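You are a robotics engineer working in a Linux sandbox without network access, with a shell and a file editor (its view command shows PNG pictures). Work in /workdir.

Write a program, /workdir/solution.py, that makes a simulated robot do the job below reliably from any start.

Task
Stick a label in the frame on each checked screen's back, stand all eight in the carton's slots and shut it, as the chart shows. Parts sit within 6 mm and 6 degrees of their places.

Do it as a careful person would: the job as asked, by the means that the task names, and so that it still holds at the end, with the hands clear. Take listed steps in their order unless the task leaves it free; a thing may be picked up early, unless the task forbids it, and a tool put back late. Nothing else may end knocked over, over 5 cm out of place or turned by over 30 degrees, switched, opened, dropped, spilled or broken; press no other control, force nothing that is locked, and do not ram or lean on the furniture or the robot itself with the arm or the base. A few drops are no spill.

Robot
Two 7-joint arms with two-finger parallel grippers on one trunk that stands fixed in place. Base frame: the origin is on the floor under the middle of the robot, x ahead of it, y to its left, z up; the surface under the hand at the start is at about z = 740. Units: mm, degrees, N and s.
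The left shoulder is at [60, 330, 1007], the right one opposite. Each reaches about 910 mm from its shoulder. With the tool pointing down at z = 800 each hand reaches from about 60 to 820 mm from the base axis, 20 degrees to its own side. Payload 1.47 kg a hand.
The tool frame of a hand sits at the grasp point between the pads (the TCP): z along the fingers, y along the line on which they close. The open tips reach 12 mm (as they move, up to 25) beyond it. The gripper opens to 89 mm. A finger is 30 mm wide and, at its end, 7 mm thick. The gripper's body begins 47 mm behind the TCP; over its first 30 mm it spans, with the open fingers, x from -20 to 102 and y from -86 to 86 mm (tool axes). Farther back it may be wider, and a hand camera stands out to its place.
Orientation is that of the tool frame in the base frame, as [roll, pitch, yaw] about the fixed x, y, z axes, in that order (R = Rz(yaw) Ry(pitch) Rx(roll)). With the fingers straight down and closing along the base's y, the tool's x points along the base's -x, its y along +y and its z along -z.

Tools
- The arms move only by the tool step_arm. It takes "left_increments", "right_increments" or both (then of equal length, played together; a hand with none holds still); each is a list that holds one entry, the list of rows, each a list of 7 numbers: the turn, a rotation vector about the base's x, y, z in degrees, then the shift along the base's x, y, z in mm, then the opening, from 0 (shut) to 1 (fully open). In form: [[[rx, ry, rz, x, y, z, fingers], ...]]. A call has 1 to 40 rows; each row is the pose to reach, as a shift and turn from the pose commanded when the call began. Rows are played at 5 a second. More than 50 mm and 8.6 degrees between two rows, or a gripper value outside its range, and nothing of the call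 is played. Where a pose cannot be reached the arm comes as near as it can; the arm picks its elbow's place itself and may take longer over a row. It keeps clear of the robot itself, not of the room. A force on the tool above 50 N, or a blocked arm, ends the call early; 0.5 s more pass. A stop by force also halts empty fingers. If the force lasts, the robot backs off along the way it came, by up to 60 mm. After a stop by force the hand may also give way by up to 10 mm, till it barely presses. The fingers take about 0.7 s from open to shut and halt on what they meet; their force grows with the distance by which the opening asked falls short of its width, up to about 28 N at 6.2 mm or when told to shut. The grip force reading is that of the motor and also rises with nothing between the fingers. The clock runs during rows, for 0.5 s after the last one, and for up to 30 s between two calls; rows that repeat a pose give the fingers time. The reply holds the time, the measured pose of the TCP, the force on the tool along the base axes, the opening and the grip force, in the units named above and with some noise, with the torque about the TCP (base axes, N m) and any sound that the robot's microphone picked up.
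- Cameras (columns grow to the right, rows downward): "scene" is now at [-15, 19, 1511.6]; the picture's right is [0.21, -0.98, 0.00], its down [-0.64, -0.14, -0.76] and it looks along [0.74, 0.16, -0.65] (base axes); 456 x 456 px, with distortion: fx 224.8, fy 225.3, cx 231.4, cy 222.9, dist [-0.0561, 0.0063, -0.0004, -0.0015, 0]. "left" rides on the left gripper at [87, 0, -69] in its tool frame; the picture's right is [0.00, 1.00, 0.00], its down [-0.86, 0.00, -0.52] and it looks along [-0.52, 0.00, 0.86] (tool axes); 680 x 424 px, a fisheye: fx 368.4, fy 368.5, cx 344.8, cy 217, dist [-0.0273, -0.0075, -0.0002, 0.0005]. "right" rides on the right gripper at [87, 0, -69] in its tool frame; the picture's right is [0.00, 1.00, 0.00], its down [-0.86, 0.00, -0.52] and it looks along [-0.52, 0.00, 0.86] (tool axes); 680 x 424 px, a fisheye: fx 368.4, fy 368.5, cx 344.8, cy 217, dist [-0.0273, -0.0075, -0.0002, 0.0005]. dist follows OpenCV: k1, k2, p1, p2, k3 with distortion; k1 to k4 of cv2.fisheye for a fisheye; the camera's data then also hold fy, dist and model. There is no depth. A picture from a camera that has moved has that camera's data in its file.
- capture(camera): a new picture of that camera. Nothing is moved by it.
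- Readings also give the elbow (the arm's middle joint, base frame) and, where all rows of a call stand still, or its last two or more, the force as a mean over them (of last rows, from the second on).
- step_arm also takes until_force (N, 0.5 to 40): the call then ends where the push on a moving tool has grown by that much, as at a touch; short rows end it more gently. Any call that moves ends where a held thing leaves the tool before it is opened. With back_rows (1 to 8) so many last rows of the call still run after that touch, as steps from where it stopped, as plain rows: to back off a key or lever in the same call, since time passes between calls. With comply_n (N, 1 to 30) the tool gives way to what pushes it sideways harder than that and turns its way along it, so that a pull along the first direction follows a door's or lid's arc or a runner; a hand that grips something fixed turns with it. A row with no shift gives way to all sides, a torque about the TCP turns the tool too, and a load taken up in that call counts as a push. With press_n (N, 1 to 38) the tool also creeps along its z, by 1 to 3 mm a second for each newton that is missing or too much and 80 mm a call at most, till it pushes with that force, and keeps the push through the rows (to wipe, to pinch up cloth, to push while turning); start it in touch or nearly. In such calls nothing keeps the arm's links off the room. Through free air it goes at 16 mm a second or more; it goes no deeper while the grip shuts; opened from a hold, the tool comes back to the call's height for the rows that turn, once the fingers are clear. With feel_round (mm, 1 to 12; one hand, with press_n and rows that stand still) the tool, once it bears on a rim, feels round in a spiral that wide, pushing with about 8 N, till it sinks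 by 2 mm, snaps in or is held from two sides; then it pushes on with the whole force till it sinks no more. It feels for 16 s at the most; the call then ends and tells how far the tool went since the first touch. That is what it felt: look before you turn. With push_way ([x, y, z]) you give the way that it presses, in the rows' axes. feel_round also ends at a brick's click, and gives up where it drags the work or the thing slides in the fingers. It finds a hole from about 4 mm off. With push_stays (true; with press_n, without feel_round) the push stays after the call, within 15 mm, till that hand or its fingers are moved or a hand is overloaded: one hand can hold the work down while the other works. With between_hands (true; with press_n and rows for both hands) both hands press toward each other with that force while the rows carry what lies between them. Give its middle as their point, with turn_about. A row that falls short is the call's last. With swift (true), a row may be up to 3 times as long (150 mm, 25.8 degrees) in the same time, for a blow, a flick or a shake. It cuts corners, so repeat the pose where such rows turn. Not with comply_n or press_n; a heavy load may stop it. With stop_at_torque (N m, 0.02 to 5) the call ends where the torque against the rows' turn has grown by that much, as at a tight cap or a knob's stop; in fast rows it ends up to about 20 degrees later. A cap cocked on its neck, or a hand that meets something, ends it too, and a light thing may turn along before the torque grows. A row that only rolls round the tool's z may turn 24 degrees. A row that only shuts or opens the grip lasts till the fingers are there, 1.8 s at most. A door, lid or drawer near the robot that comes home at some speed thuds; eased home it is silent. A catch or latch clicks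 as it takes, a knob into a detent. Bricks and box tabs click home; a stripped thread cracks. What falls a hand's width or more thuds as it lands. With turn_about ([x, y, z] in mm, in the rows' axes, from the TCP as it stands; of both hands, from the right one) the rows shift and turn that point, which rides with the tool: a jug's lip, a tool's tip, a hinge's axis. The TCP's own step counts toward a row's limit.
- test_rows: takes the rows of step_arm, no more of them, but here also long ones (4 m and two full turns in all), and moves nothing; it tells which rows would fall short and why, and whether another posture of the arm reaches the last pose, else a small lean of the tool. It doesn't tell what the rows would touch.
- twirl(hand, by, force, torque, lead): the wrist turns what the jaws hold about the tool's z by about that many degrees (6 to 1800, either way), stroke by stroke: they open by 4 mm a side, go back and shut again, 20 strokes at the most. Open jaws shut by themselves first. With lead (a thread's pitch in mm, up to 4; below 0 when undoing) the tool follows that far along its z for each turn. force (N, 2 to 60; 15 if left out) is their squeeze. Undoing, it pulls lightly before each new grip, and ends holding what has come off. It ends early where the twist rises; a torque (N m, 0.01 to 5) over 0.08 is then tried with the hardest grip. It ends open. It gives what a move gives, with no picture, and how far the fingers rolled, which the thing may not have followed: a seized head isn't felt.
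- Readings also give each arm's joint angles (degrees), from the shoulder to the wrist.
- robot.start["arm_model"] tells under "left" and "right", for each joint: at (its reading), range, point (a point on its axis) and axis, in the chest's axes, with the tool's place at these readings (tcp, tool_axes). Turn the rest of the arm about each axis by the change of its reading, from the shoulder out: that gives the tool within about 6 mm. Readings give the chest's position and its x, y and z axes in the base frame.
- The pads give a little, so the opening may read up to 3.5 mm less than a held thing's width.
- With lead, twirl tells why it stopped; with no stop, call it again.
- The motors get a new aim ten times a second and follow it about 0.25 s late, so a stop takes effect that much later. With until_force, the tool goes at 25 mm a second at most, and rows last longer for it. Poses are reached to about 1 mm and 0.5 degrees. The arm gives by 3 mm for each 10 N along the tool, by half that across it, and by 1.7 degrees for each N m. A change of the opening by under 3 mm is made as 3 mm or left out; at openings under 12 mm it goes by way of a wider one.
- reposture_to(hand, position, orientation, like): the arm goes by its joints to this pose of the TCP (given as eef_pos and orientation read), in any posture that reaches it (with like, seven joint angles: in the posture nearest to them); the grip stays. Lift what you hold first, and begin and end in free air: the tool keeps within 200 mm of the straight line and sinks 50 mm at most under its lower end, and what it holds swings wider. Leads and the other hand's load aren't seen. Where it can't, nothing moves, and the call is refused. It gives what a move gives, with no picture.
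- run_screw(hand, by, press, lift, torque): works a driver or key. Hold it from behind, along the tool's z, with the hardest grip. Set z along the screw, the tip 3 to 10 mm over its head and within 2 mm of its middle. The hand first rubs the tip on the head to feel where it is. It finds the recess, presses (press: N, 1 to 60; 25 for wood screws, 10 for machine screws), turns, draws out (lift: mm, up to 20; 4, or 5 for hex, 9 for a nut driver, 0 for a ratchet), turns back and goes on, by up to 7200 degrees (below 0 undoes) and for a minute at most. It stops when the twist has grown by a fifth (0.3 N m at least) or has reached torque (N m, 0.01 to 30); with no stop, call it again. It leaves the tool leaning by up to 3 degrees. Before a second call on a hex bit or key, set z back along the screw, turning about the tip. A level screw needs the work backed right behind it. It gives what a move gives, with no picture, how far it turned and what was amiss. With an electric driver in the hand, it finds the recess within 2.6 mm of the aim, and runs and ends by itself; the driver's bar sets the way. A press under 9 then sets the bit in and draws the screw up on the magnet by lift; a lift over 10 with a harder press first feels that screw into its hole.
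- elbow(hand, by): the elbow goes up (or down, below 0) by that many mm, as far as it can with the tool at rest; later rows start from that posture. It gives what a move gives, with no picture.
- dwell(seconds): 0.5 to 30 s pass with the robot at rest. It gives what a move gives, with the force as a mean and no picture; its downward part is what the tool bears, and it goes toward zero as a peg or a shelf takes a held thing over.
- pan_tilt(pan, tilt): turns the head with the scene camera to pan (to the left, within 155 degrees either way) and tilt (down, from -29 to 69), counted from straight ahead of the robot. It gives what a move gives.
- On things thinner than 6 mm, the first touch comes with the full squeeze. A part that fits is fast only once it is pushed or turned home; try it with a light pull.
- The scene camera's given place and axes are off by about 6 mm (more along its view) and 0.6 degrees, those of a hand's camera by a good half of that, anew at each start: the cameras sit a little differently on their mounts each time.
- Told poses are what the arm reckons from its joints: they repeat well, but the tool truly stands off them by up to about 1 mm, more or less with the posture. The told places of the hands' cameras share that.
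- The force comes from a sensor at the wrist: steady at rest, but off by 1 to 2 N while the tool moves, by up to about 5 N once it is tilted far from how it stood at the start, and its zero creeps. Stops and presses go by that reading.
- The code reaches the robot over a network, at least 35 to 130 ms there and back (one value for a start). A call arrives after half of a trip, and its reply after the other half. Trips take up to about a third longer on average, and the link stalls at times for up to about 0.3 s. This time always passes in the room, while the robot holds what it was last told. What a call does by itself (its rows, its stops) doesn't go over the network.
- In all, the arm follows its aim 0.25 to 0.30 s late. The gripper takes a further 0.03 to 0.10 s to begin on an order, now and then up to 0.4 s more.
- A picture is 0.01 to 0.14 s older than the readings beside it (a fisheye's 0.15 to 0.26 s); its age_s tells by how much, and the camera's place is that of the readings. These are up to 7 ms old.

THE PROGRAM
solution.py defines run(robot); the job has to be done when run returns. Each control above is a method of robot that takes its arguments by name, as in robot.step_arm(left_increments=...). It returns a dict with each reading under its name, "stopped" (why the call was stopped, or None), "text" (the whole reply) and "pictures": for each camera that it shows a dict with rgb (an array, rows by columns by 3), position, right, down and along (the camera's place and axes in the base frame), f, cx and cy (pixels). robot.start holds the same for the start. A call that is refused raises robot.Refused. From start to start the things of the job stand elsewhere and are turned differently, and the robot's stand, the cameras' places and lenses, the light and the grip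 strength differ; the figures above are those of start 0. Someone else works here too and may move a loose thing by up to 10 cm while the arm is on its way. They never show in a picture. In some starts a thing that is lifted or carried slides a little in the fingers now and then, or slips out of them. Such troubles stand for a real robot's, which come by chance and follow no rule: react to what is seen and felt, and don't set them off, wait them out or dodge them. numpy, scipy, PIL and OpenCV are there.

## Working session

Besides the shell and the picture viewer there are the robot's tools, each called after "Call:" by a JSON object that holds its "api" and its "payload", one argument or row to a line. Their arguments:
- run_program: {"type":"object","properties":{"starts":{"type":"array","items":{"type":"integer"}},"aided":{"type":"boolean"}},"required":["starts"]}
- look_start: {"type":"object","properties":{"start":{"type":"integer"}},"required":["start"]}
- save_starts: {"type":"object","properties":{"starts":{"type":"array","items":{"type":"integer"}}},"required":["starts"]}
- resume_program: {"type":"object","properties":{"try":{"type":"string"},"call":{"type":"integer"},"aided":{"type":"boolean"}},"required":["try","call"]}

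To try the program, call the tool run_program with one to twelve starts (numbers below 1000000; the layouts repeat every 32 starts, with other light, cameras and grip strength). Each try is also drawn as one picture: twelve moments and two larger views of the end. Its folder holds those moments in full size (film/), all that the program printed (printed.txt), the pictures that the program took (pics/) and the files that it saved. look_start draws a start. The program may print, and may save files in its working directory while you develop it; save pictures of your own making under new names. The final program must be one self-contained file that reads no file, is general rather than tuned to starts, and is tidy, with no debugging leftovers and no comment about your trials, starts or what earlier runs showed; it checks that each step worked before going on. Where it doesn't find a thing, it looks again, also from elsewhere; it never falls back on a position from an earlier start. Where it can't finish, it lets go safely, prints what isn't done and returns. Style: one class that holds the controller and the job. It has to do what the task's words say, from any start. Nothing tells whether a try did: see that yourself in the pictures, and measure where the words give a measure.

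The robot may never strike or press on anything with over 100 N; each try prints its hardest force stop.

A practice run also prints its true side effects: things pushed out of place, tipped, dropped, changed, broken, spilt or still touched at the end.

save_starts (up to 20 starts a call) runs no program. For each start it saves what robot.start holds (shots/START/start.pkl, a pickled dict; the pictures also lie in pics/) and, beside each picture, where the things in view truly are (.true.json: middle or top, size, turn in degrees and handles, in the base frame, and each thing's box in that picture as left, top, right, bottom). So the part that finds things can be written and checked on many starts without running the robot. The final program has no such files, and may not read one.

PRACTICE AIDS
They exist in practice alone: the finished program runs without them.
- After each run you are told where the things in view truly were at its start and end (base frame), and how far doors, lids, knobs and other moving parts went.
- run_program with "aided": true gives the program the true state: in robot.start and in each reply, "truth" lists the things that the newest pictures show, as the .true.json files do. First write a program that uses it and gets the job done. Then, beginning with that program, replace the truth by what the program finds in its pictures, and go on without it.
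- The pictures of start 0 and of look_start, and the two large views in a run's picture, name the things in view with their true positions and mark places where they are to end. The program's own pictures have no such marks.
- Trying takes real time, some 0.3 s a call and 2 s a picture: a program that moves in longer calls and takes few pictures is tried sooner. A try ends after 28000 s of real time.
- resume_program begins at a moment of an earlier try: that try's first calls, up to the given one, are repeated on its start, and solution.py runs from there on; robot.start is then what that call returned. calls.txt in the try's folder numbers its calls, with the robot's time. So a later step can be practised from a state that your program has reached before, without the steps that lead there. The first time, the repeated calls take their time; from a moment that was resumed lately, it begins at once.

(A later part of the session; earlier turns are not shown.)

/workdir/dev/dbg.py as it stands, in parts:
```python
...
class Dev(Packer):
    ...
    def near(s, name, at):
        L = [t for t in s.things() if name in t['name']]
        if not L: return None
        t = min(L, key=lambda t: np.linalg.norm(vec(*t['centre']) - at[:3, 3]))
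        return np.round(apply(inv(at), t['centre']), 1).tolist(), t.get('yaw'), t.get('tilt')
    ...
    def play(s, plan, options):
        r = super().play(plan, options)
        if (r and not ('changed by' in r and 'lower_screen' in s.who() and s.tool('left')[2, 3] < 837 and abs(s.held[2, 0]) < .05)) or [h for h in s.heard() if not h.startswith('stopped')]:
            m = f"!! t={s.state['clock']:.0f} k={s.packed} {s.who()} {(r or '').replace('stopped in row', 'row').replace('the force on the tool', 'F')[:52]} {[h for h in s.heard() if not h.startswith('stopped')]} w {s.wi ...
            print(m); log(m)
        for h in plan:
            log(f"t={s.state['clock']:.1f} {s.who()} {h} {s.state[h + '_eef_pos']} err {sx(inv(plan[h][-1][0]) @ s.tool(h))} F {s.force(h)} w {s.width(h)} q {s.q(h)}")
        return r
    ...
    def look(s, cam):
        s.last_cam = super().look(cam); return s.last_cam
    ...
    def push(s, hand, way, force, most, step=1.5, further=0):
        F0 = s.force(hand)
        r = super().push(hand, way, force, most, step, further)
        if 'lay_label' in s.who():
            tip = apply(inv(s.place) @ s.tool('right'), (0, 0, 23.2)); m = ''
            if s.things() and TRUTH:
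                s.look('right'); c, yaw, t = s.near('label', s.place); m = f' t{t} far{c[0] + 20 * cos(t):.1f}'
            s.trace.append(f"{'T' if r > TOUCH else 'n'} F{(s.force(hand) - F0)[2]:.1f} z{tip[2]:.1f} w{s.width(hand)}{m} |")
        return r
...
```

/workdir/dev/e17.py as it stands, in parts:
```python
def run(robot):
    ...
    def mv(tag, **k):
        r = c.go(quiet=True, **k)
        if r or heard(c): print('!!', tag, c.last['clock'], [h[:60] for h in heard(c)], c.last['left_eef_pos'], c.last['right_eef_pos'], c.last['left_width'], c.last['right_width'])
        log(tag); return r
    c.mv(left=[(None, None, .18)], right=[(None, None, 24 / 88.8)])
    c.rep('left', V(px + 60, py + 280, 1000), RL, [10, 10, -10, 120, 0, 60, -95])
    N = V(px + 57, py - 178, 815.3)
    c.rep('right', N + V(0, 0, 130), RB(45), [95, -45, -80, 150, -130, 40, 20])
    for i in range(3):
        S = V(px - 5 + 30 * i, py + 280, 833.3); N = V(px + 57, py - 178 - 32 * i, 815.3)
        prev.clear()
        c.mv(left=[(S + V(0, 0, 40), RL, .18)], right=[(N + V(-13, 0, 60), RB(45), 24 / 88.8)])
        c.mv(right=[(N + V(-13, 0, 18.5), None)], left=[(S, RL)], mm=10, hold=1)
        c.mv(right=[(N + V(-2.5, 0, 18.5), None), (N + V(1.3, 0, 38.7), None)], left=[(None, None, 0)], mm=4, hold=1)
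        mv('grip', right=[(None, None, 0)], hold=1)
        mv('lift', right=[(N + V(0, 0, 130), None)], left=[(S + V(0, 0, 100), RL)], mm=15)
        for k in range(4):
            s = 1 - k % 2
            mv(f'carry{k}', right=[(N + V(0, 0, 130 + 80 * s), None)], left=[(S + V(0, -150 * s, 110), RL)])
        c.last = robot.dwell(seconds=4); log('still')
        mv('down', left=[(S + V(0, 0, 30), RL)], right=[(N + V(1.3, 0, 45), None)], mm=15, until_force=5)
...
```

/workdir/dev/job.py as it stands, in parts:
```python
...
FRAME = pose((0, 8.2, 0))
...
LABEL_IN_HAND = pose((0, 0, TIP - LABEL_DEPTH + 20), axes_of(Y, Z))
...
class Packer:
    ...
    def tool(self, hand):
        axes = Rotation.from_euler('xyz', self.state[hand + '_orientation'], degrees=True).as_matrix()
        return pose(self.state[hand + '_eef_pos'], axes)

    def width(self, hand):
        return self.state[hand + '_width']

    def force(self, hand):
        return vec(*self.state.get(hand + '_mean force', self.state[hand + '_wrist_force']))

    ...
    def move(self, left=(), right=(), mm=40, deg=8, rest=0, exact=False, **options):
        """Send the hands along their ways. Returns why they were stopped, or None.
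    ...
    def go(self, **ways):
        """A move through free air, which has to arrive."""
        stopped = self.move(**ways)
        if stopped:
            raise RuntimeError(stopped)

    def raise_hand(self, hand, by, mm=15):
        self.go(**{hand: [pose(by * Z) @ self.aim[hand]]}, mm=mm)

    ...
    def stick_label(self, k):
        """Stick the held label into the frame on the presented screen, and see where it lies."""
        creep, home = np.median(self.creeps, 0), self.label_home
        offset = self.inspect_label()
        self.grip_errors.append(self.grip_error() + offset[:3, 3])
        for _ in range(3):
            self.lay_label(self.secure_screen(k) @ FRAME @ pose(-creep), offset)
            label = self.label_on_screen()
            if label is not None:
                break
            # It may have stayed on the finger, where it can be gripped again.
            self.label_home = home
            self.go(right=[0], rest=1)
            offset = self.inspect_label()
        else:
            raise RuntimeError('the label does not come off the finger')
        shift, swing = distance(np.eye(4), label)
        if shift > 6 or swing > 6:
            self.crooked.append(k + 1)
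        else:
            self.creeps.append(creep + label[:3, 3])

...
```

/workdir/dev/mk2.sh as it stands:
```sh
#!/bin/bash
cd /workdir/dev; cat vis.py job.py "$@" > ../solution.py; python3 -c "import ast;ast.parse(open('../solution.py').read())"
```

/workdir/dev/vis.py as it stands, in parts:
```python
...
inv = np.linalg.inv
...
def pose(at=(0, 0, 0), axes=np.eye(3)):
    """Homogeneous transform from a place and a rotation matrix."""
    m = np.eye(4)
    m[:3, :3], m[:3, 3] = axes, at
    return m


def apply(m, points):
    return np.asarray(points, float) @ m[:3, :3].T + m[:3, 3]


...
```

```bash
cd /workdir/dev; cat > x15.py <<'E'
class Exp(Dev):
    def st(s, tag):
        s.look('left'); c, yaw, t = s.near('label', s.place)
        tip = apply(inv(s.place) @ s.tool('right'), (0, 0, 23.2))
        usual = s.tool('right') @ LABEL_IN_HAND
        print(f"{tag}: tip {np.round(tip, 1)} w{s.width('right')} F{np.round(s.force('right'), 1)} label {c} t{t} y{yaw} inhand {s.near('label', usual)[0]}")
    def work(self):
        self.opening = {'left': 0, 'right': 0}
        self.place = pose((430.9, -67.0, 930.4)) @ FRAME
        self.st('now')
def run(robot):
    Exp(robot).work()
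E
./mk2.sh dbg.py x15.py
```

```text
(no output)
```

Call:
{"api": "resume_program", "payload": {
  "try": "076_start36",
  "call": 428,
  "aided": true
}}

```text
start 36: the program ran to its end; ended at 674 s after 1 calls; force stops 0; side effects: lcd label is still touched; lcd is still touched; picture: runs/078_start36/film.png
truly, at the start (base frame, mm): checked screen middle [405.0, 230.0, 783.0], turned 0.0 degrees; stock label middle [487.0, -228.0, 815.0], turned -90.0 degrees; checked screen middle [435.0, 230.0, 783.0], turned 0.0 degrees; stock label middle [487.0, -260.0, 815.0], turned -90.0 degrees; checked screen middle [465.0, 230.0, 783.0], turned 0.0 degrees; stock label middle [487.0, -292.0, 815.0], turned -90.0 degrees; checked screen middle [495.0, 230.0, 783.0], turned 0.0 degrees; stock label middle [487.0, -324.0, 815.0], turned -90.0 degrees; checked screen middle [525.0, 230.0, 783.0], turned 0.0 degrees; stock label middle [487.0, -356.0, 815.0], turned -90.0 degrees; checked screen middle [555.0, 230.0, 783.0], turned 0.0 degrees; stock label middle [487.0, -388.0, 815.0], turned -90.0 degrees; checked screen middle [585.0, 230.0, 783.0], turned 0.0 degrees; stock label middle [487.0, -420.0, 815.0], turned -90.0 degrees; checked screen middle [615.0, 230.0, 783.0], turned 0.0 degrees; stock label middle [487.0, -452.0, 815.0], turned -90.0 degrees
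truly, at the end (base frame, mm): checked screen middle [611.0, -49.0, 781.0], turned -180.0 degrees; stock label middle [487.0, -228.0, 815.0], turned -90.0 degrees; checked screen middle [596.0, -48.0, 781.0], turned -180.0 degrees; checked screen middle [581.0, -48.0, 781.0], turned -178.0 degrees; stock label middle [534.0, -47.0, 790.0], turned 90.0 degrees; checked screen middle [566.0, -48.0, 781.0], turned -180.0 degrees; stock label middle [550.0, -49.0, 789.0], turned 148.0 degrees; checked screen middle [551.0, -49.0, 781.0], turned -180.0 degrees; stock label middle [565.0, -48.0, 789.0], turned -170.0 degrees; checked screen middle [535.0, -47.0, 781.0], turned -178.0 degrees; stock label middle [579.0, -48.0, 788.0], turned -91.0 degrees; checked screen middle [428.0, -66.0, 928.0], turned -90.0 degrees; stock label middle [595.0, -50.0, 788.0], turned 175.0 degrees; stock label middle [610.0, -51.0, 790.0], turned 178.0 degrees; slotted screen carton right dust flap middle [555.0, -152.0, 837.0], turned to 142.1 degrees (shut 0.0, open 150.0); slotted screen carton middle [556.0, -49.0, 781.0], turned -90.0 degrees
truly, parts that move: slotted screen carton right dust flap turns from 0 (shut) to 150 (open) degrees: 142.1 at the start, 142.1 to 142.1 on the way, 142.1 at the end
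now: tip [-5.8  0.1 23.7] w0.5 F[0.  0.1 0.1] label [3.1, -0.2, 14.6] t45 y-89.0 inhand [-0.1, -0.3, -0.0]
```

Call:
{"api": "resume_program", "payload": {
  "try": "076_start36",
  "call": 429,
  "aided": true
}}

```text
start 36: the program ran to its end; ended at 675 s after 1 calls; force stops 0; side effects: lcd label is still touched; lcd is still touched; picture: runs/079_start36/film.png
truly, at the start (base frame, mm): checked screen middle [405.0, 230.0, 783.0], turned 0.0 degrees; stock label middle [487.0, -228.0, 815.0], turned -90.0 degrees; checked screen middle [435.0, 230.0, 783.0], turned 0.0 degrees; stock label middle [487.0, -260.0, 815.0], turned -90.0 degrees; checked screen middle [465.0, 230.0, 783.0], turned 0.0 degrees; stock label middle [487.0, -292.0, 815.0], turned -90.0 degrees; checked screen middle [495.0, 230.0, 783.0], turned 0.0 degrees; stock label middle [487.0, -324.0, 815.0], turned -90.0 degrees; checked screen middle [525.0, 230.0, 783.0], turned 0.0 degrees; stock label middle [487.0, -356.0, 815.0], turned -90.0 degrees; checked screen middle [555.0, 230.0, 783.0], turned 0.0 degrees; stock label middle [487.0, -388.0, 815.0], turned -90.0 degrees; checked screen middle [585.0, 230.0, 783.0], turned 0.0 degrees; stock label middle [487.0, -420.0, 815.0], turned -90.0 degrees; checked screen middle [615.0, 230.0, 783.0], turned 0.0 degrees; stock label middle [487.0, -452.0, 815.0], turned -90.0 degrees
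truly, at the end (base frame, mm): checked screen middle [611.0, -49.0, 781.0], turned -180.0 degrees; stock label middle [487.0, -228.0, 815.0], turned -90.0 degrees; checked screen middle [596.0, -48.0, 781.0], turned -180.0 degrees; stock label middle [441.0, -45.0, 934.0], turned -41.0 degrees; checked screen middle [581.0, -48.0, 781.0], turned -178.0 degrees; stock label middle [534.0, -47.0, 790.0], turned 90.0 degrees; checked screen middle [566.0, -48.0, 781.0], turned -180.0 degrees; stock label middle [550.0, -49.0, 789.0], turned 148.0 degrees; checked screen middle [551.0, -49.0, 781.0], turned -180.0 degrees; stock label middle [565.0, -48.0, 789.0], turned -170.0 degrees; checked screen middle [535.0, -47.0, 781.0], turned -178.0 degrees; stock label middle [579.0, -48.0, 788.0], turned -91.0 degrees; checked screen middle [428.0, -66.0, 928.0], turned -90.0 degrees; stock label middle [595.0, -50.0, 788.0], turned 175.0 degrees; stock label middle [610.0, -51.0, 790.0], turned 178.0 degrees; slotted screen carton right dust flap middle [555.0, -152.0, 837.0], turned to 142.1 degrees (shut 0.0, open 150.0)
truly, parts that move: slotted screen carton right dust flap turns from 0 (shut) to 150 (open) degrees: 142.1 at the start, 142.1 to 142.1 on the way, 142.1 at the end
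now: tip [-5.8  0.1 23.7] w24.0 F[-0.2  0.2  0.2] label [10.1, 13.8, 3.6] t12 y-41.0 inhand [12.7, 13.7, -2.7]
```

```bash
cd /workdir/dev; cat > x15.py <<'E'
class Exp(Dev):
    def st(s, tag):
        s.look('left'); c, yaw, t = s.near('label', s.place)
        tip = apply(inv(s.place) @ s.tool('right'), (0, 0, 23.2))
        usual = s.tool('right') @ LABEL_IN_HAND
        print(f"{tag}: tip {np.round(tip, 1)} w{s.width('right')} F{np.round(s.force('right'), 1)} label {c} t{t} y{yaw} inhand {s.near('label', usual)[0]}")
    def work(self):
        self.opening = {'left': 0, 'right': 0}
        self.place = pose((430.9, -67.0, 930.4)) @ FRAME
        for g in (4, 8, 14, 24):
            self.go(right=[g], rest=1)
            self.st(g)
def run(robot):
    Exp(robot).work()
E
./mk2.sh dbg.py x15.py
```

```text
(no output)
```

Call:
{"api": "resume_program", "payload": {
  "try": "076_start36",
  "call": 428,
  "aided": true
}}

```text
start 36: the program ran to its end; ended at 679 s after 8 calls; force stops 0; side effects: lcd label is still touched; lcd is still touched; picture: runs/080_start36/film.png
truly, at the start (base frame, mm): checked screen middle [405.0, 230.0, 783.0], turned 0.0 degrees; stock label middle [487.0, -228.0, 815.0], turned -90.0 degrees; checked screen middle [435.0, 230.0, 783.0], turned 0.0 degrees; stock label middle [487.0, -260.0, 815.0], turned -90.0 degrees; checked screen middle [465.0, 230.0, 783.0], turned 0.0 degrees; stock label middle [487.0, -292.0, 815.0], turned -90.0 degrees; checked screen middle [495.0, 230.0, 783.0], turned 0.0 degrees; stock label middle [487.0, -324.0, 815.0], turned -90.0 degrees; checked screen middle [525.0, 230.0, 783.0], turned 0.0 degrees; stock label middle [487.0, -356.0, 815.0],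 turned -90.0 degrees; checked screen middle [555.0, 230.0, 783.0], turned 0.0 degrees; stock label middle [487.0, -388.0, 815.0], turned -90.0 degrees; checked screen middle [585.0, 230.0, 783.0], turned 0.0 degrees; stock label middle [487.0, -420.0, 815.0], turned -90.0 degrees; checked screen middle [615.0, 230.0, 783.0], turned 0.0 degrees; stock label middle [487.0, -452.0, 815.0], turned -90.0 degrees
truly, at the end (base frame, mm): checked screen middle [611.0, -49.0, 781.0], turned -180.0 degrees; stock label middle [487.0, -228.0, 815.0], turned -90.0 degrees; checked screen middle [596.0, -48.0, 781.0], turned -180.0 degrees; stock label middle [444.0, -44.0, 935.0], turned -56.0 degrees; checked screen middle [581.0, -48.0, 781.0], turned -178.0 degrees; stock label middle [534.0, -47.0, 790.0], turned 90.0 degrees; checked screen middle [566.0, -48.0, 781.0], turned -180.0 degrees; stock label middle [550.0, -49.0, 789.0], turned 148.0 degrees; checked screen middle [551.0, -49.0, 781.0], turned -180.0 degrees; stock label middle [565.0, -48.0, 789.0], turned -170.0 degrees; checked screen middle [535.0, -47.0, 781.0], turned -178.0 degrees; stock label middle [579.0, -48.0, 788.0], turned -91.0 degrees; checked screen middle [428.0, -66.0, 928.0], turned -90.0 degrees; stock label middle [595.0, -50.0, 788.0], turned 175.0 degrees; stock label middle [610.0, -51.0, 790.0], turned 178.0 degrees; slotted screen carton right dust flap middle [555.0, -152.0, 837.0], turned to 142.1 degrees (shut 0.0, open 150.0)
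truly, parts that move: slotted screen carton right dust flap turns from 0 (shut) to 150 (open) degrees: 142.1 at the start, 142.1 to 142.1 on the way, 142.1 at the end
4: tip [-5.8  0.1 23.8] w0.5 F[-0.2  0.2  0.2] label [3.1, -0.2, 14.6] t45 y-89.0 inhand [-0.0, -0.3, -0.1]
8: tip [-5.8  0.1 23.8] w7.9 F[-0.1  0.2  0.2] label [103.1, 11.8, -140.4] t90 y90.0 inhand [180.6, 11.5, -37.7]
14: tip [-5.8  0.1 23.7] w13.9 F[-0.1  0.2  0.2] label [103.1, 11.8, -140.4] t90 y90.0 inhand [180.5, 11.5, -37.6]
24: tip [-5.8  0.1 23.8] w24.0 F[-0.1  0.2  0.2] label [103.1, 11.8, -140.4] t90 y90.0 inhand [180.6, 11.5, -37.7]
```

```bash
cd /workdir/dev; python3 - <<'E'
s=open('x15.py').read()
a=s.index("        for g in"); b=s.index("def run(")
s=s.replace("s.look('left'); c,","s.look('right'); c,")
a=s.index("        for g in"); b=s.index("def run(")
s=s[:a]+"""        self.raise_hand('right', 3, mm=1); self.st('up')
        self.go(right=[24], rest=1); self.st('open')
        self.go(right=[24], rest=4); self.st('open')
"""+s[b:]
open('x15.py','w').write(s)
E
./mk2.sh dbg.py x15.py
```

```text
(no output)
```

Call:
{"api": "resume_program", "payload": {
  "try": "076_start36",
  "call": 428,
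  "aided": true
}}

```text
start 36: the program ran to its end; ended at 678 s after 6 calls; force stops 0; side effects: lcd is still touched; lcd label is still touched; lcd label does not stay where it was left; picture: runs/081_start36/film.png
truly, at the start (base frame, mm): checked screen middle [405.0, 230.0, 783.0], turned 0.0 degrees; stock label middle [487.0, -228.0, 815.0], turned -90.0 degrees; checked screen middle [435.0, 230.0, 783.0], turned 0.0 degrees; stock label middle [487.0, -260.0, 815.0], turned -90.0 degrees; checked screen middle [465.0, 230.0, 783.0], turned 0.0 degrees; stock label middle [487.0, -292.0, 815.0], turned -90.0 degrees; checked screen middle [495.0, 230.0, 783.0], turned 0.0 degrees; stock label middle [487.0, -324.0, 815.0], turned -90.0 degrees; checked screen middle [525.0, 230.0, 783.0], turned 0.0 degrees; stock label middle [487.0, -356.0, 815.0], turned -90.0 degrees; checked screen middle [555.0, 230.0, 783.0], turned 0.0 degrees; stock label middle [487.0, -388.0, 815.0], turned -90.0 degrees; checked screen middle [585.0, 230.0, 783.0], turned 0.0 degrees; stock label middle [487.0, -420.0, 815.0], turned -90.0 degrees; checked screen middle [615.0, 230.0, 783.0], turned 0.0 degrees; stock label middle [487.0, -452.0, 815.0], turned -90.0 degrees
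truly, at the end (base frame, mm): checked screen middle [611.0, -49.0, 781.0], turned -180.0 degrees; stock label middle [487.0, -228.0, 815.0], turned -90.0 degrees; checked screen middle [596.0, -48.0, 781.0], turned -180.0 degrees; stock label middle [442.0, -42.0, 937.0], turned -30.0 degrees; checked screen middle [581.0, -48.0, 781.0], turned -178.0 degrees; stock label middle [534.0, -47.0, 790.0], turned 90.0 degrees; checked screen middle [566.0, -48.0, 781.0], turned -180.0 degrees; stock label middle [550.0, -49.0, 789.0], turned 148.0 degrees; checked screen middle [551.0, -49.0, 781.0], turned -180.0 degrees; stock label middle [565.0, -48.0, 789.0], turned -170.0 degrees; checked screen middle [535.0, -47.0, 781.0], turned -178.0 degrees; stock label middle [579.0, -48.0, 788.0], turned -91.0 degrees; checked screen middle [428.0, -66.0, 928.0], turned -90.0 degrees; stock label middle [595.0, -50.0, 788.0], turned 175.0 degrees; stock label middle [610.0, -51.0, 790.0], turned 178.0 degrees; slotted screen carton right dust flap middle [555.0, -152.0, 837.0], turned to 142.1 degrees (shut 0.0, open 150.0)
truly, parts that move: slotted screen carton right dust flap turns from 0 (shut) to 150 (open) degrees: 142.1 at the start, 142.1 to 142.1 on the way, 142.1 at the end
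up: tip [-5.8  0.1 26.1] w0.5 F[0.  0.  0.2] label [3.1, -0.2, 16.6] t45 y-89.0 inhand [0.2, -0.3, -0.3]
open: tip [-5.8  0.1 26.1] w24.0 F[-0.   0.1  0.1] label [11.1, 16.8, 6.6] t17 y-30.0 inhand [13.0, 16.7, -1.6]
open: tip [-5.8  0.1 26.1] w24.0 F[0.  0.1 0.1] label [11.1, 16.8, 6.6] t17 y-30.0 inhand [13.0, 16.7, -1.6]
```

```bash
cd /workdir/dev; sed -n '404,414p' ../runs/076_start36/calls.txt | tr '\n' ';'; python3 - <<'E'
s=open('x15.py').read()
a=s.index("        self.raise_hand("); b=s.index("def run(")
s=s[:a]+"""        self.place = self.tool('right') @ LABEL_IN_HAND; self.st('up')
        self.go(right=[24], rest=1); self.st('open')
        self.go(right=[24], rest=4); self.st('open')
"""+s[b:]
open('x15.py','w').write(s)
E
./mk2.sh dbg.py x15.py
```

```text
404 636.8 s step_arm;405 636.9 s capture;406 638.1 s reposture_to;407 639.5 s step_arm;408 639.5 s capture;409 641.5 s step_arm;410 644.1 s step_arm;411 645.5 s step_arm;412 647.5 s step_arm;413 649.0 s reposture_to;414 650.8 s step_arm;
```

Call:
{"api": "resume_program", "payload": {
  "try": "076_start36",
  "call": 412,
  "aided": true
}}

```text
start 36: the program ran to its end; ended at 650 s after 5 calls; force stops 0; side effects: lcd label is still touched; picture: runs/082_start36/film.png
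truly, at the start (base frame, mm): checked screen middle [405.0, 230.0, 783.0], turned 0.0 degrees; stock label middle [487.0, -228.0, 815.0], turned -90.0 degrees; checked screen middle [435.0, 230.0, 783.0], turned 0.0 degrees; stock label middle [487.0, -260.0, 815.0], turned -90.0 degrees; checked screen middle [465.0, 230.0, 783.0], turned 0.0 degrees; stock label middle [487.0, -292.0, 815.0], turned -90.0 degrees; checked screen middle [495.0, 230.0, 783.0], turned 0.0 degrees; stock label middle [487.0, -324.0, 815.0], turned -90.0 degrees; checked screen middle [525.0, 230.0, 783.0], turned 0.0 degrees; stock label middle [487.0, -356.0, 815.0], turned -90.0 degrees; checked screen middle [555.0, 230.0, 783.0], turned 0.0 degrees; stock label middle [487.0, -388.0, 815.0], turned -90.0 degrees; checked screen middle [585.0, 230.0, 783.0], turned 0.0 degrees; stock label middle [487.0, -420.0, 815.0], turned -90.0 degrees; checked screen middle [615.0, 230.0, 783.0], turned 0.0 degrees; stock label middle [487.0, -452.0, 815.0], turned -90.0 degrees
truly, at the end (base frame, mm): checked screen middle [611.0, -49.0, 781.0], turned -180.0 degrees; stock label middle [487.0, -228.0, 815.0], turned -90.0 degrees; checked screen middle [596.0, -48.0, 781.0], turned -180.0 degrees; stock label middle [484.0, -258.0, 911.0], turned -87.0 degrees; checked screen middle [581.0, -48.0, 781.0], turned -178.0 degrees; stock label middle [534.0, -47.0, 790.0], turned 90.0 degrees; checked screen middle [566.0, -48.0, 781.0], turned -180.0 degrees; stock label middle [550.0, -49.0, 789.0], turned 148.0 degrees; checked screen middle [551.0, -49.0, 781.0], turned -180.0 degrees; stock label middle [565.0, -48.0, 789.0], turned -170.0 degrees; checked screen middle [535.0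, -47.0, 781.0], turned -178.0 degrees; stock label middle [579.0, -48.0, 788.0], turned -91.0 degrees; checked screen middle [585.0, 230.0, 783.0], turned 0.0 degrees; stock label middle [595.0, -50.0, 788.0], turned 175.0 degrees; checked screen middle [615.0, 230.0, 783.0], turned 0.0 degrees; stock label middle [610.0, -51.0, 790.0], turned 178.0 degrees
up: tip [-12.8   0.    0. ] w0.5 F[-0.1  0.2  0.1] label [-0.7, 0.0, 0.2] t45 y-90.0 inhand [-0.7, 0.0, 0.2]
open: tip [-12.5   0.9   0.1] w24.0 F[-0.1  0.1 -0. ] label [0.7, 1.0, -11.1] t45 y-89.0 inhand [0.4, 0.1, -11.2]
open: tip [-12.5   1.    0.1] w24.0 F[-0.1  0.1  0. ] label [1.4, 2.0, -11.8] t45 y-87.0 inhand [1.1, 1.0, -11.9]
```

```bash
cd /workdir/dev; python3 - <<'E'
s=open('x15.py').read()
a=s.index("        self.place = self.tool('right') @"); b=s.index("def run(")
s=s[:a]+"""        for i in range(3):
            self.go(right=[pose((0, 0, -0.7)) @ self.aim['right']], rest=3); self.st('down')
        self.go(right=[24], rest=1); self.st('open')
        self.go(right=[24], rest=4); self.st('open')
"""+s[b:]
open('x15.py','w').write(s)
E
./mk2.sh dbg.py x15.py
```

```text
(no output)
```

Call:
{"api": "resume_program", "payload": {
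  "try": "076_start36",
  "call": 428,
  "aided": true
}}

```text
start 36: the program ran to its end; ended at 681 s after 10 calls; force stops 0; side effects: lcd label is still touched; lcd is still touched; picture: runs/083_start36/film.png
truly, at the start (base frame, mm): checked screen middle [405.0, 230.0, 783.0], turned 0.0 degrees; stock label middle [487.0, -228.0, 815.0], turned -90.0 degrees; checked screen middle [435.0, 230.0, 783.0], turned 0.0 degrees; stock label middle [487.0, -260.0, 815.0], turned -90.0 degrees; checked screen middle [465.0, 230.0, 783.0], turned 0.0 degrees; stock label middle [487.0, -292.0, 815.0], turned -90.0 degrees; checked screen middle [495.0, 230.0, 783.0], turned 0.0 degrees; stock label middle [487.0, -324.0, 815.0], turned -90.0 degrees; checked screen middle [525.0, 230.0, 783.0], turned 0.0 degrees; stock label middle [487.0, -356.0, 815.0], turned -90.0 degrees; checked screen middle [555.0, 230.0, 783.0], turned 0.0 degrees; stock label middle [487.0, -388.0, 815.0], turned -90.0 degrees; checked screen middle [585.0, 230.0, 783.0], turned 0.0 degrees; stock label middle [487.0, -420.0, 815.0], turned -90.0 degrees; checked screen middle [615.0, 230.0, 783.0], turned 0.0 degrees; stock label middle [487.0, -452.0, 815.0], turned -90.0 degrees
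truly, at the end (base frame, mm): checked screen middle [611.0, -49.0, 781.0], turned -180.0 degrees; stock label middle [487.0, -228.0, 815.0], turned -90.0 degrees; checked screen middle [596.0, -48.0, 781.0], turned -180.0 degrees; stock label middle [440.0, -46.0, 934.0], turned -49.0 degrees; checked screen middle [581.0, -48.0, 781.0], turned -178.0 degrees; stock label middle [534.0, -47.0, 790.0], turned 90.0 degrees; checked screen middle [566.0, -48.0, 781.0], turned -180.0 degrees; stock label middle [550.0, -49.0, 789.0], turned 148.0 degrees; checked screen middle [551.0, -49.0, 781.0], turned -180.0 degrees; stock label middle [565.0, -48.0, 789.0], turned -170.0 degrees; checked screen middle [535.0, -47.0, 781.0], turned -178.0 degrees; stock label middle [579.0, -48.0, 788.0], turned -91.0 degrees; checked screen middle [428.0, -66.0, 928.0], turned -90.0 degrees; stock label middle [595.0, -50.0, 788.0], turned 175.0 degrees; stock label middle [610.0, -51.0, 790.0], turned 178.0 degrees; slotted screen carton right dust flap middle [555.0, -152.0, 837.0], turned to 142.1 degrees (shut 0.0, open 150.0)
truly, parts that move: slotted screen carton right dust flap turns from 0 (shut) to 150 (open) degrees: 142.1 at the start, 142.1 to 142.1 on the way, 142.1 at the end
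down: tip [-5.6 -0.  22.7] w0.5 F[-0.   0.1  0.3] label [3.1, -0.2, 13.6] t45 y-89.0 inhand [-0.2, -0.2, -0.2]
down: tip [-5.6  0.2 22.3] w0.5 F[-0.2  0.   0.8] label [3.1, -0.2, 13.6] t45 y-89.0 inhand [-0.5, -0.4, 0.0]
down: tip [-5.9  0.1 22. ] w0.5 F[-0.4 -0.   1.6] label [3.1, -0.2, 12.6] t44 y-89.0 inhand [0.2, -0.3, -0.2]
open: tip [-5.9  0.1 22. ] w24.0 F[-0.2  0.   0.5] label [9.1, 12.8, 3.6] t12 y-49.0 inhand [10.9, 12.7, -2.2]
open: tip [-5.9  0.1 22. ] w24.0 F[-0.1  0.   0.2] label [9.1, 12.8, 3.6] t12 y-49.0 inhand [10.9, 12.7, -2.2]
```

```bash
cd /workdir/dev; python3 - <<'E'
s=open('x15.py').read()
a=s.index("        for i in range(3)"); b=s.index("def run(")
s=s[:a]+"""        self.go(right=[pose((-45, -20, 15)) @ self.aim['right']], rest=3, mm=10); self.st('away')
        self.go(right=[24], rest=1); self.st('open')
        self.go(right=[24], rest=4); self.st('open')
"""+s[b:]
open('x15.py','w').write(s)
E
./mk2.sh dbg.py x15.py
```

```text
(no output)
```

Call:
{"api": "resume_program", "payload": {
  "try": "076_start36",
  "call": 428,
  "aided": true
}}

```text
start 36: the program ran to its end; ended at 679 s after 6 calls; force stops 0; side effects: lcd is still touched; picture: runs/084_start36/film.png
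truly, at the start (base frame, mm): checked screen middle [405.0, 230.0, 783.0], turned 0.0 degrees; stock label middle [487.0, -228.0, 815.0], turned -90.0 degrees; checked screen middle [435.0, 230.0, 783.0], turned 0.0 degrees; stock label middle [487.0, -260.0, 815.0], turned -90.0 degrees; checked screen middle [465.0, 230.0, 783.0], turned 0.0 degrees; stock label middle [487.0, -292.0, 815.0], turned -90.0 degrees; checked screen middle [495.0, 230.0, 783.0], turned 0.0 degrees; stock label middle [487.0, -324.0, 815.0], turned -90.0 degrees; checked screen middle [525.0, 230.0, 783.0], turned 0.0 degrees; stock label middle [487.0, -356.0, 815.0], turned -90.0 degrees; checked screen middle [555.0, 230.0, 783.0], turned 0.0 degrees; stock label middle [487.0, -388.0, 815.0], turned -90.0 degrees; checked screen middle [585.0, 230.0, 783.0], turned 0.0 degrees; stock label middle [487.0, -420.0, 815.0], turned -90.0 degrees; checked screen middle [615.0, 230.0, 783.0], turned 0.0 degrees; stock label middle [487.0, -452.0, 815.0], turned -90.0 degrees
truly, at the end (base frame, mm): checked screen middle [611.0, -49.0, 781.0], turned -180.0 degrees; stock label middle [487.0, -228.0, 815.0], turned -90.0 degrees; checked screen middle [596.0, -48.0, 781.0], turned -180.0 degrees; stock label middle [406.0, -54.0, 930.0], turned -20.0 degrees; checked screen middle [581.0, -48.0, 781.0], turned -178.0 degrees; stock label middle [534.0, -47.0, 790.0], turned 90.0 degrees; checked screen middle [566.0, -48.0, 781.0], turned -180.0 degrees; stock label middle [550.0, -49.0, 789.0], turned 148.0 degrees; checked screen middle [551.0, -49.0, 781.0], turned -180.0 degrees; stock label middle [565.0, -48.0, 789.0], turned -170.0 degrees; checked screen middle [535.0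, -47.0, 781.0], turned -178.0 degrees; stock label middle [579.0, -48.0, 788.0], turned -91.0 degrees; checked screen middle [428.0, -66.0, 928.0], turned -90.0 degrees; stock label middle [595.0, -50.0, 788.0], turned 175.0 degrees; stock label middle [610.0, -51.0, 790.0], turned 178.0 degrees; slotted screen carton left dust flap middle [555.0, 55.0, 837.0], turned to 142.2 degrees (shut 0.0, open 150.0)
truly, parts that move: slotted screen carton right dust flap turns from 0 (shut) to 150 (open) degrees: 142.1 at the start, 142.1 to 142.1 on the way, 142.1 at the end; slotted screen carton left dust flap turns from 0 (shut) to 150 (open) degrees: 142.2 at the start, 142.2 to 142.2 on the way, 142.2 at the end
away: tip [-50.8 -20.2  38.9] w0.5 F[-0.1 -0.1 -0.1] label [-41.9, -20.2, 29.6] t45 y-89.0 inhand [0.1, 0.0, -0.2]
open: tip [-50.8 -20.2  38.9] w24.0 F[ 0.1  0.1 -0.1] label [-24.9, 4.8, -0.4] t0 y-20.0 inhand [33.4, 25.0, -9.0]
open: tip [-50.8 -20.2  38.9] w24.0 F[ 0.1  0.1 -0.1] label [-24.9, 4.8, -0.4] t0 y-20.0 inhand [33.4, 25.0, -9.0]
```

```bash
cd /workdir/dev; python3 - <<'E'
s=open('x15.py').read()
a=s.index("        self.go(right=[pose((-45"); b=s.index("def run(")
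s=s[:a]+"""        self.place = self.tool('right') @ LABEL_IN_HAND; self.st('up')
        self.go(right=[24], rest=1); self.st('open')
        self.go(right=[24], rest=4); self.st('open')
"""+s[b:]
open('x15.py','w').write(s)
E
./mk2.sh dbg.py x15.py
```

```text
(no output)
```

Call:
{"api": "resume_program", "payload": {
  "try": "076_start36",
  "call": 421,
  "aided": true
}}

```text
start 36: the program ran to its end; ended at 668 s after 5 calls; force stops 0; side effects: lcd is still touched; picture: runs/085_start36/film.png
truly, at the start (base frame, mm): checked screen middle [405.0, 230.0, 783.0], turned 0.0 degrees; stock label middle [487.0, -228.0, 815.0], turned -90.0 degrees; checked screen middle [435.0, 230.0, 783.0], turned 0.0 degrees; stock label middle [487.0, -260.0, 815.0], turned -90.0 degrees; checked screen middle [465.0, 230.0, 783.0], turned 0.0 degrees; stock label middle [487.0, -292.0, 815.0], turned -90.0 degrees; checked screen middle [495.0, 230.0, 783.0], turned 0.0 degrees; stock label middle [487.0, -324.0, 815.0], turned -90.0 degrees; checked screen middle [525.0, 230.0, 783.0], turned 0.0 degrees; stock label middle [487.0, -356.0, 815.0], turned -90.0 degrees; checked screen middle [555.0, 230.0, 783.0], turned 0.0 degrees; stock label middle [487.0, -388.0, 815.0], turned -90.0 degrees; checked screen middle [585.0, 230.0, 783.0], turned 0.0 degrees; stock label middle [487.0, -420.0, 815.0], turned -90.0 degrees; checked screen middle [615.0, 230.0, 783.0], turned 0.0 degrees; stock label middle [487.0, -452.0, 815.0], turned -90.0 degrees
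truly, at the end (base frame, mm): checked screen middle [611.0, -49.0, 781.0], turned -180.0 degrees; stock label middle [487.0, -228.0, 815.0], turned -90.0 degrees; checked screen middle [596.0, -48.0, 781.0], turned -180.0 degrees; stock label middle [433.0, -39.0, 930.0], turned 156.0 degrees; checked screen middle [581.0, -48.0, 781.0], turned -178.0 degrees; stock label middle [534.0, -47.0, 790.0], turned 90.0 degrees; checked screen middle [566.0, -48.0, 781.0], turned -180.0 degrees; stock label middle [550.0, -49.0, 789.0], turned 148.0 degrees; checked screen middle [551.0, -49.0, 781.0], turned -180.0 degrees; stock label middle [565.0, -48.0, 789.0], turned -170.0 degrees; checked screen middle [535.0, -47.0, 781.0], turned -178.0 degrees; stock label middle [579.0, -48.0, 788.0], turned -91.0 degrees; checked screen middle [428.0, -67.0, 928.0], turned -90.0 degrees; stock label middle [595.0, -50.0, 788.0], turned 175.0 degrees; checked screen middle [615.0, 230.0, 783.0], turned 0.0 degrees; stock label middle [610.0, -51.0, 790.0], turned 178.0 degrees
up: tip [-12.8   0.   -0. ] w0.5 F[-0.1  0.2  0.2] label [-0.4, -0.4, 0.5] t45 y-90.0 inhand [-0.4, -0.4, 0.5]
open: tip [-13.4   1.   -0.4] w24.0 F[-0.1  0.2  0.2] label [47.3, 22.7, -65.0] t180 y156.0 inhand [47.6, 21.7, -65.0]
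open: tip [-13.3   0.9  -0.4] w24.0 F[-0.   0.1  0.1] label [47.3, 22.7, -65.0] t180 y156.0 inhand [47.5, 21.6, -65.0]
```

Call:
{"api": "resume_program", "payload": {
  "try": "076_start36",
  "call": 419,
  "aided": true
}}

```text
start 36: the program ran to its end; ended at 660 s after 5 calls; force stops 0; side effects: lcd label is still touched; lcd is still touched; lcd label does not stay where it was left; picture: runs/086_start36/film.png
truly, at the start (base frame, mm): checked screen middle [405.0, 230.0, 783.0], turned 0.0 degrees; stock label middle [487.0, -228.0, 815.0], turned -90.0 degrees; checked screen middle [435.0, 230.0, 783.0], turned 0.0 degrees; stock label middle [487.0, -260.0, 815.0], turned -90.0 degrees; checked screen middle [465.0, 230.0, 783.0], turned 0.0 degrees; stock label middle [487.0, -292.0, 815.0], turned -90.0 degrees; checked screen middle [495.0, 230.0, 783.0], turned 0.0 degrees; stock label middle [487.0, -324.0, 815.0], turned -90.0 degrees; checked screen middle [525.0, 230.0, 783.0], turned 0.0 degrees; stock label middle [487.0, -356.0, 815.0], turned -90.0 degrees; checked screen middle [555.0, 230.0, 783.0], turned 0.0 degrees; stock label middle [487.0, -388.0, 815.0], turned -90.0 degrees; checked screen middle [585.0, 230.0, 783.0], turned 0.0 degrees; stock label middle [487.0, -420.0, 815.0], turned -90.0 degrees; checked screen middle [615.0, 230.0, 783.0], turned 0.0 degrees; stock label middle [487.0, -452.0, 815.0], turned -90.0 degrees
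truly, at the end (base frame, mm): checked screen middle [611.0, -49.0, 781.0], turned -180.0 degrees; stock label middle [487.0, -228.0, 815.0], turned -90.0 degrees; checked screen middle [596.0, -48.0, 781.0], turned -180.0 degrees; stock label middle [484.0, -258.0, 911.0], turned -87.0 degrees; checked screen middle [581.0, -48.0, 781.0], turned -178.0 degrees; stock label middle [534.0, -47.0, 790.0], turned 90.0 degrees; checked screen middle [566.0, -48.0, 781.0], turned -180.0 degrees; stock label middle [550.0, -49.0, 789.0], turned 148.0 degrees; checked screen middle [551.0, -49.0, 781.0], turned -180.0 degrees; stock label middle [565.0, -48.0, 789.0], turned -170.0 degrees; checked screen middle [535.0, -47.0, 781.0], turned -178.0 degrees; stock label middle [579.0, -48.0, 788.0], turned -91.0 degrees; checked screen middle [584.0, 229.0, 884.0], turned -174.0 degrees; stock label middle [595.0, -50.0, 788.0], turned 175.0 degrees; checked screen middle [615.0, 230.0, 783.0], turned 0.0 degrees; stock label middle [610.0, -51.0, 790.0], turned 178.0 degrees
up: tip [-12.8   0.   -0. ] w0.5 F[-0.1  0.1  0. ] label [-0.2, 0.3, 0.4] t45 y-90.0 inhand [-0.2, 0.3, 0.4]
open: tip [-12.9  -0.    0.1] w24.0 F[-0.2  0.2  0.1] label [0.5, 0.3, -11.6] t45 y-89.0 inhand [0.6, 0.3, -11.7]
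open: tip [-12.9  -0.    0.1] w24.0 F[-0.2  0.2  0. ] label [0.5, 1.3, -11.6] t45 y-88.0 inhand [0.6, 1.3, -11.7]
```

Call:
{"api": "resume_program", "payload": {
  "try": "076_start36",
  "call": 420,
  "aided": true
}}

```text
start 36: the program ran to its end; ended at 663 s after 5 calls; force stops 0; side effects: lcd is still touched; picture: runs/087_start36/film.png
truly, at the start (base frame, mm): checked screen middle [405.0, 230.0, 783.0], turned 0.0 degrees; stock label middle [487.0, -228.0, 815.0], turned -90.0 degrees; checked screen middle [435.0, 230.0, 783.0], turned 0.0 degrees; stock label middle [487.0, -260.0, 815.0], turned -90.0 degrees; checked screen middle [465.0, 230.0, 783.0], turned 0.0 degrees; stock label middle [487.0, -292.0, 815.0], turned -90.0 degrees; checked screen middle [495.0, 230.0, 783.0], turned 0.0 degrees; stock label middle [487.0, -324.0, 815.0], turned -90.0 degrees; checked screen middle [525.0, 230.0, 783.0], turned 0.0 degrees; stock label middle [487.0, -356.0, 815.0], turned -90.0 degrees; checked screen middle [555.0, 230.0, 783.0], turned 0.0 degrees; stock label middle [487.0, -388.0, 815.0], turned -90.0 degrees; checked screen middle [585.0, 230.0, 783.0], turned 0.0 degrees; stock label middle [487.0, -420.0, 815.0], turned -90.0 degrees; checked screen middle [615.0, 230.0, 783.0], turned 0.0 degrees; stock label middle [487.0, -452.0, 815.0], turned -90.0 degrees
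truly, at the end (base frame, mm): checked screen middle [611.0, -49.0, 781.0], turned -180.0 degrees; stock label middle [487.0, -228.0, 815.0], turned -90.0 degrees; checked screen middle [596.0, -48.0, 781.0], turned -180.0 degrees; stock label middle [457.0, -56.0, 740.0], turned 22.0 degrees; checked screen middle [581.0, -48.0, 781.0], turned -178.0 degrees; stock label middle [534.0, -47.0, 790.0], turned 90.0 degrees; checked screen middle [566.0, -48.0, 781.0], turned -180.0 degrees; stock label middle [550.0, -49.0, 789.0], turned 148.0 degrees; checked screen middle [551.0, -49.0, 781.0], turned -180.0 degrees; checked screen middle [535.0, -47.0, 781.0], turned -178.0 degrees; checked screen middle [584.0, 229.0, 884.0], turned -175.0 degrees; checked screen middle [615.0, 230.0, 783.0], turned 0.0 degrees; slotted screen carton left dust flap middle [555.0, 55.0, 837.0], turned to 142.2 degrees (shut 0.0, open 150.0); slotted screen carton right dust flap middle [555.0, -152.0, 837.0], turned to 142.1 degrees (shut 0.0, open 150.0); slotted screen carton lid middle [669.0, -49.0, 876.0], turned to 130.5 degrees (shut 0.0, open 175.0); slotted screen carton tuck flap middle [707.0, -49.0, 936.0], turned to 18.2 degrees (shut 4.0, open 90.0)
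truly, parts that move: slotted screen carton left dust flap turns from 0 (shut) to 150 (open) degrees: 142.2 at the start, 142.2 to 142.2 on the way, 142.2 at the end; slotted screen carton right dust flap turns from 0 (shut) to 150 (open) degrees: 142.1 at the start, 142.1 to 142.1 on the way, 142.1 at the end; slotted screen carton lid turns from 0 (shut) to 175 (open) degrees: 130.5 at the start, 130.5 to 130.5 on the way, 130.5 at the end; slotted screen carton tuck flap turns from 4 (shut) to 90 (open) degrees: 18.2 at the start, 18.2 to 18.2 on the way, 18.2 at the end
up: tip [-12.8  -0.   -0. ] w0.5 F[0.  0.4 0.2] label [217.8, 14.2, -91.7] t90 y90.0 inhand [217.8, 14.2, -91.7]
!! t=662 k=0   ['heard: thud'] w 2.9 24.0 at [[419.6, -59.6, 1034.7]]
open: tip [-13.4   1.   -0.6] w24.0 F[-0.1  0.2  0.1] label [217.8, 14.2, -91.7] t90 y90.0 inhand [217.6, 13.2, -93.0]
open: tip [-13.4   0.9  -0.5] w24.0 F[0.  0.1 0.2] label [217.8, 14.2, -91.7] t90 y90.0 inhand [217.6, 13.3, -93.2]
```

```bash
cd /workdir/dev; python3 - <<'E'
s=open('x15.py').read()
s=s.replace("s.look('right'); c,","s.look('right'); c,")
a=s.index("        self.place = self.tool('right') @"); b=s.index("def run(")
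s=s[:a]+"""        self.st('up')
        a = self.aim['right']
        self.play({'right': [(a, 13), (a, 0), (a, 0), (a, 0)]}, {}); self.st('blink')
        self.play({'right': [(a, 13), (a, 0), (a, 0), (a, 0)]}, {}); self.st('blink')
        self.go(right=[24], rest=1); self.st('open')
        self.go(right=[24], rest=4); self.st('open')
"""+s[b:]
open('x15.py','w').write(s)
E
./mk2.sh dbg.py x15.py
```

```text
(no output)
```

Call:
{"api": "resume_program", "payload": {
  "try": "076_start36",
  "call": 428,
  "aided": true
}}

```text
start 36: the program ran to its end; ended at 681 s after 9 calls; force stops 0; side effects: lcd label is still touched; lcd is still touched; picture: runs/088_start36/film.png
truly, at the start (base frame, mm): checked screen middle [405.0, 230.0, 783.0], turned 0.0 degrees; stock label middle [487.0, -228.0, 815.0], turned -90.0 degrees; checked screen middle [435.0, 230.0, 783.0], turned 0.0 degrees; stock label middle [487.0, -260.0, 815.0], turned -90.0 degrees; checked screen middle [465.0, 230.0, 783.0], turned 0.0 degrees; stock label middle [487.0, -292.0, 815.0], turned -90.0 degrees; checked screen middle [495.0, 230.0, 783.0], turned 0.0 degrees; stock label middle [487.0, -324.0, 815.0], turned -90.0 degrees; checked screen middle [525.0, 230.0, 783.0], turned 0.0 degrees; stock label middle [487.0, -356.0, 815.0], turned -90.0 degrees; checked screen middle [555.0, 230.0, 783.0], turned 0.0 degrees; stock label middle [487.0, -388.0, 815.0], turned -90.0 degrees; checked screen middle [585.0, 230.0, 783.0], turned 0.0 degrees; stock label middle [487.0, -420.0, 815.0], turned -90.0 degrees; checked screen middle [615.0, 230.0, 783.0], turned 0.0 degrees; stock label middle [487.0, -452.0, 815.0], turned -90.0 degrees
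truly, at the end (base frame, mm): checked screen middle [611.0, -49.0, 781.0], turned -180.0 degrees; stock label middle [487.0, -228.0, 815.0], turned -90.0 degrees; checked screen middle [596.0, -48.0, 781.0], turned -180.0 degrees; stock label middle [446.0, -50.0, 935.0], turned -71.0 degrees; checked screen middle [581.0, -48.0, 781.0], turned -178.0 degrees; stock label middle [534.0, -47.0, 790.0], turned 90.0 degrees; checked screen middle [566.0, -48.0, 781.0], turned -180.0 degrees; stock label middle [550.0, -49.0, 789.0], turned 148.0 degrees; checked screen middle [551.0, -49.0, 781.0], turned -180.0 degrees; stock label middle [565.0, -48.0, 789.0], turned -170.0 degrees; checked screen middle [535.0, -47.0, 781.0], turned -178.0 degrees; stock label middle [579.0, -48.0, 788.0], turned -91.0 degrees; checked screen middle [428.0, -66.0, 928.0], turned -90.0 degrees; stock label middle [595.0, -50.0, 788.0], turned 175.0 degrees; stock label middle [610.0, -51.0, 790.0], turned 178.0 degrees; slotted screen carton right dust flap middle [555.0, -152.0, 837.0], turned to 142.1 degrees (shut 0.0, open 150.0)
truly, parts that move: slotted screen carton right dust flap turns from 0 (shut) to 150 (open) degrees: 142.1 at the start, 142.1 to 142.1 on the way, 142.1 at the end
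up: tip [-5.8  0.1 23.7] w0.5 F[0.  0.1 0.1] label [3.1, -0.2, 14.6] t45 y-89.0 inhand [-0.1, -0.3, -0.0]
blink: tip [-5.8  0.1 23.8] w0.0 F[-0.2  0.2  0.2] label [15.1, 8.8, 4.6] t16 y-71.0 inhand [15.6, 8.7, 1.5]
blink: tip [-5.8  0.1 23.8] w0.0 F[-0.1  0.2  0.2] label [15.1, 8.8, 4.6] t16 y-71.0 inhand [15.6, 8.7, 1.5]
open: tip [-5.8  0.1 23.8] w24.0 F[-0.1  0.2  0.2] label [15.1, 8.8, 4.6] t16 y-71.0 inhand [15.6, 8.7, 1.5]
open: tip [-5.8  0.1 23.8] w24.0 F[-0.1  0.2  0.2] label [15.1, 8.8, 4.6] t16 y-71.0 inhand [15.6, 8.7, 1.5]
```

```bash
cd /workdir/dev; python3 - <<'E'
s=open('job.py').read()
a="""            self.label_home = home
            self.go(right=[0], rest=1)
"""
assert s.count(a)==1
s=s.replace(a,"""            self.label_home = home
            if self.move(right=[0], rest=1):
                raise RuntimeError('the label is neither in its frame nor between the fingers')
""")
open('job.py','w').write(s)
E
./mk2.sh dbg.py
```

```text
(no output)
```

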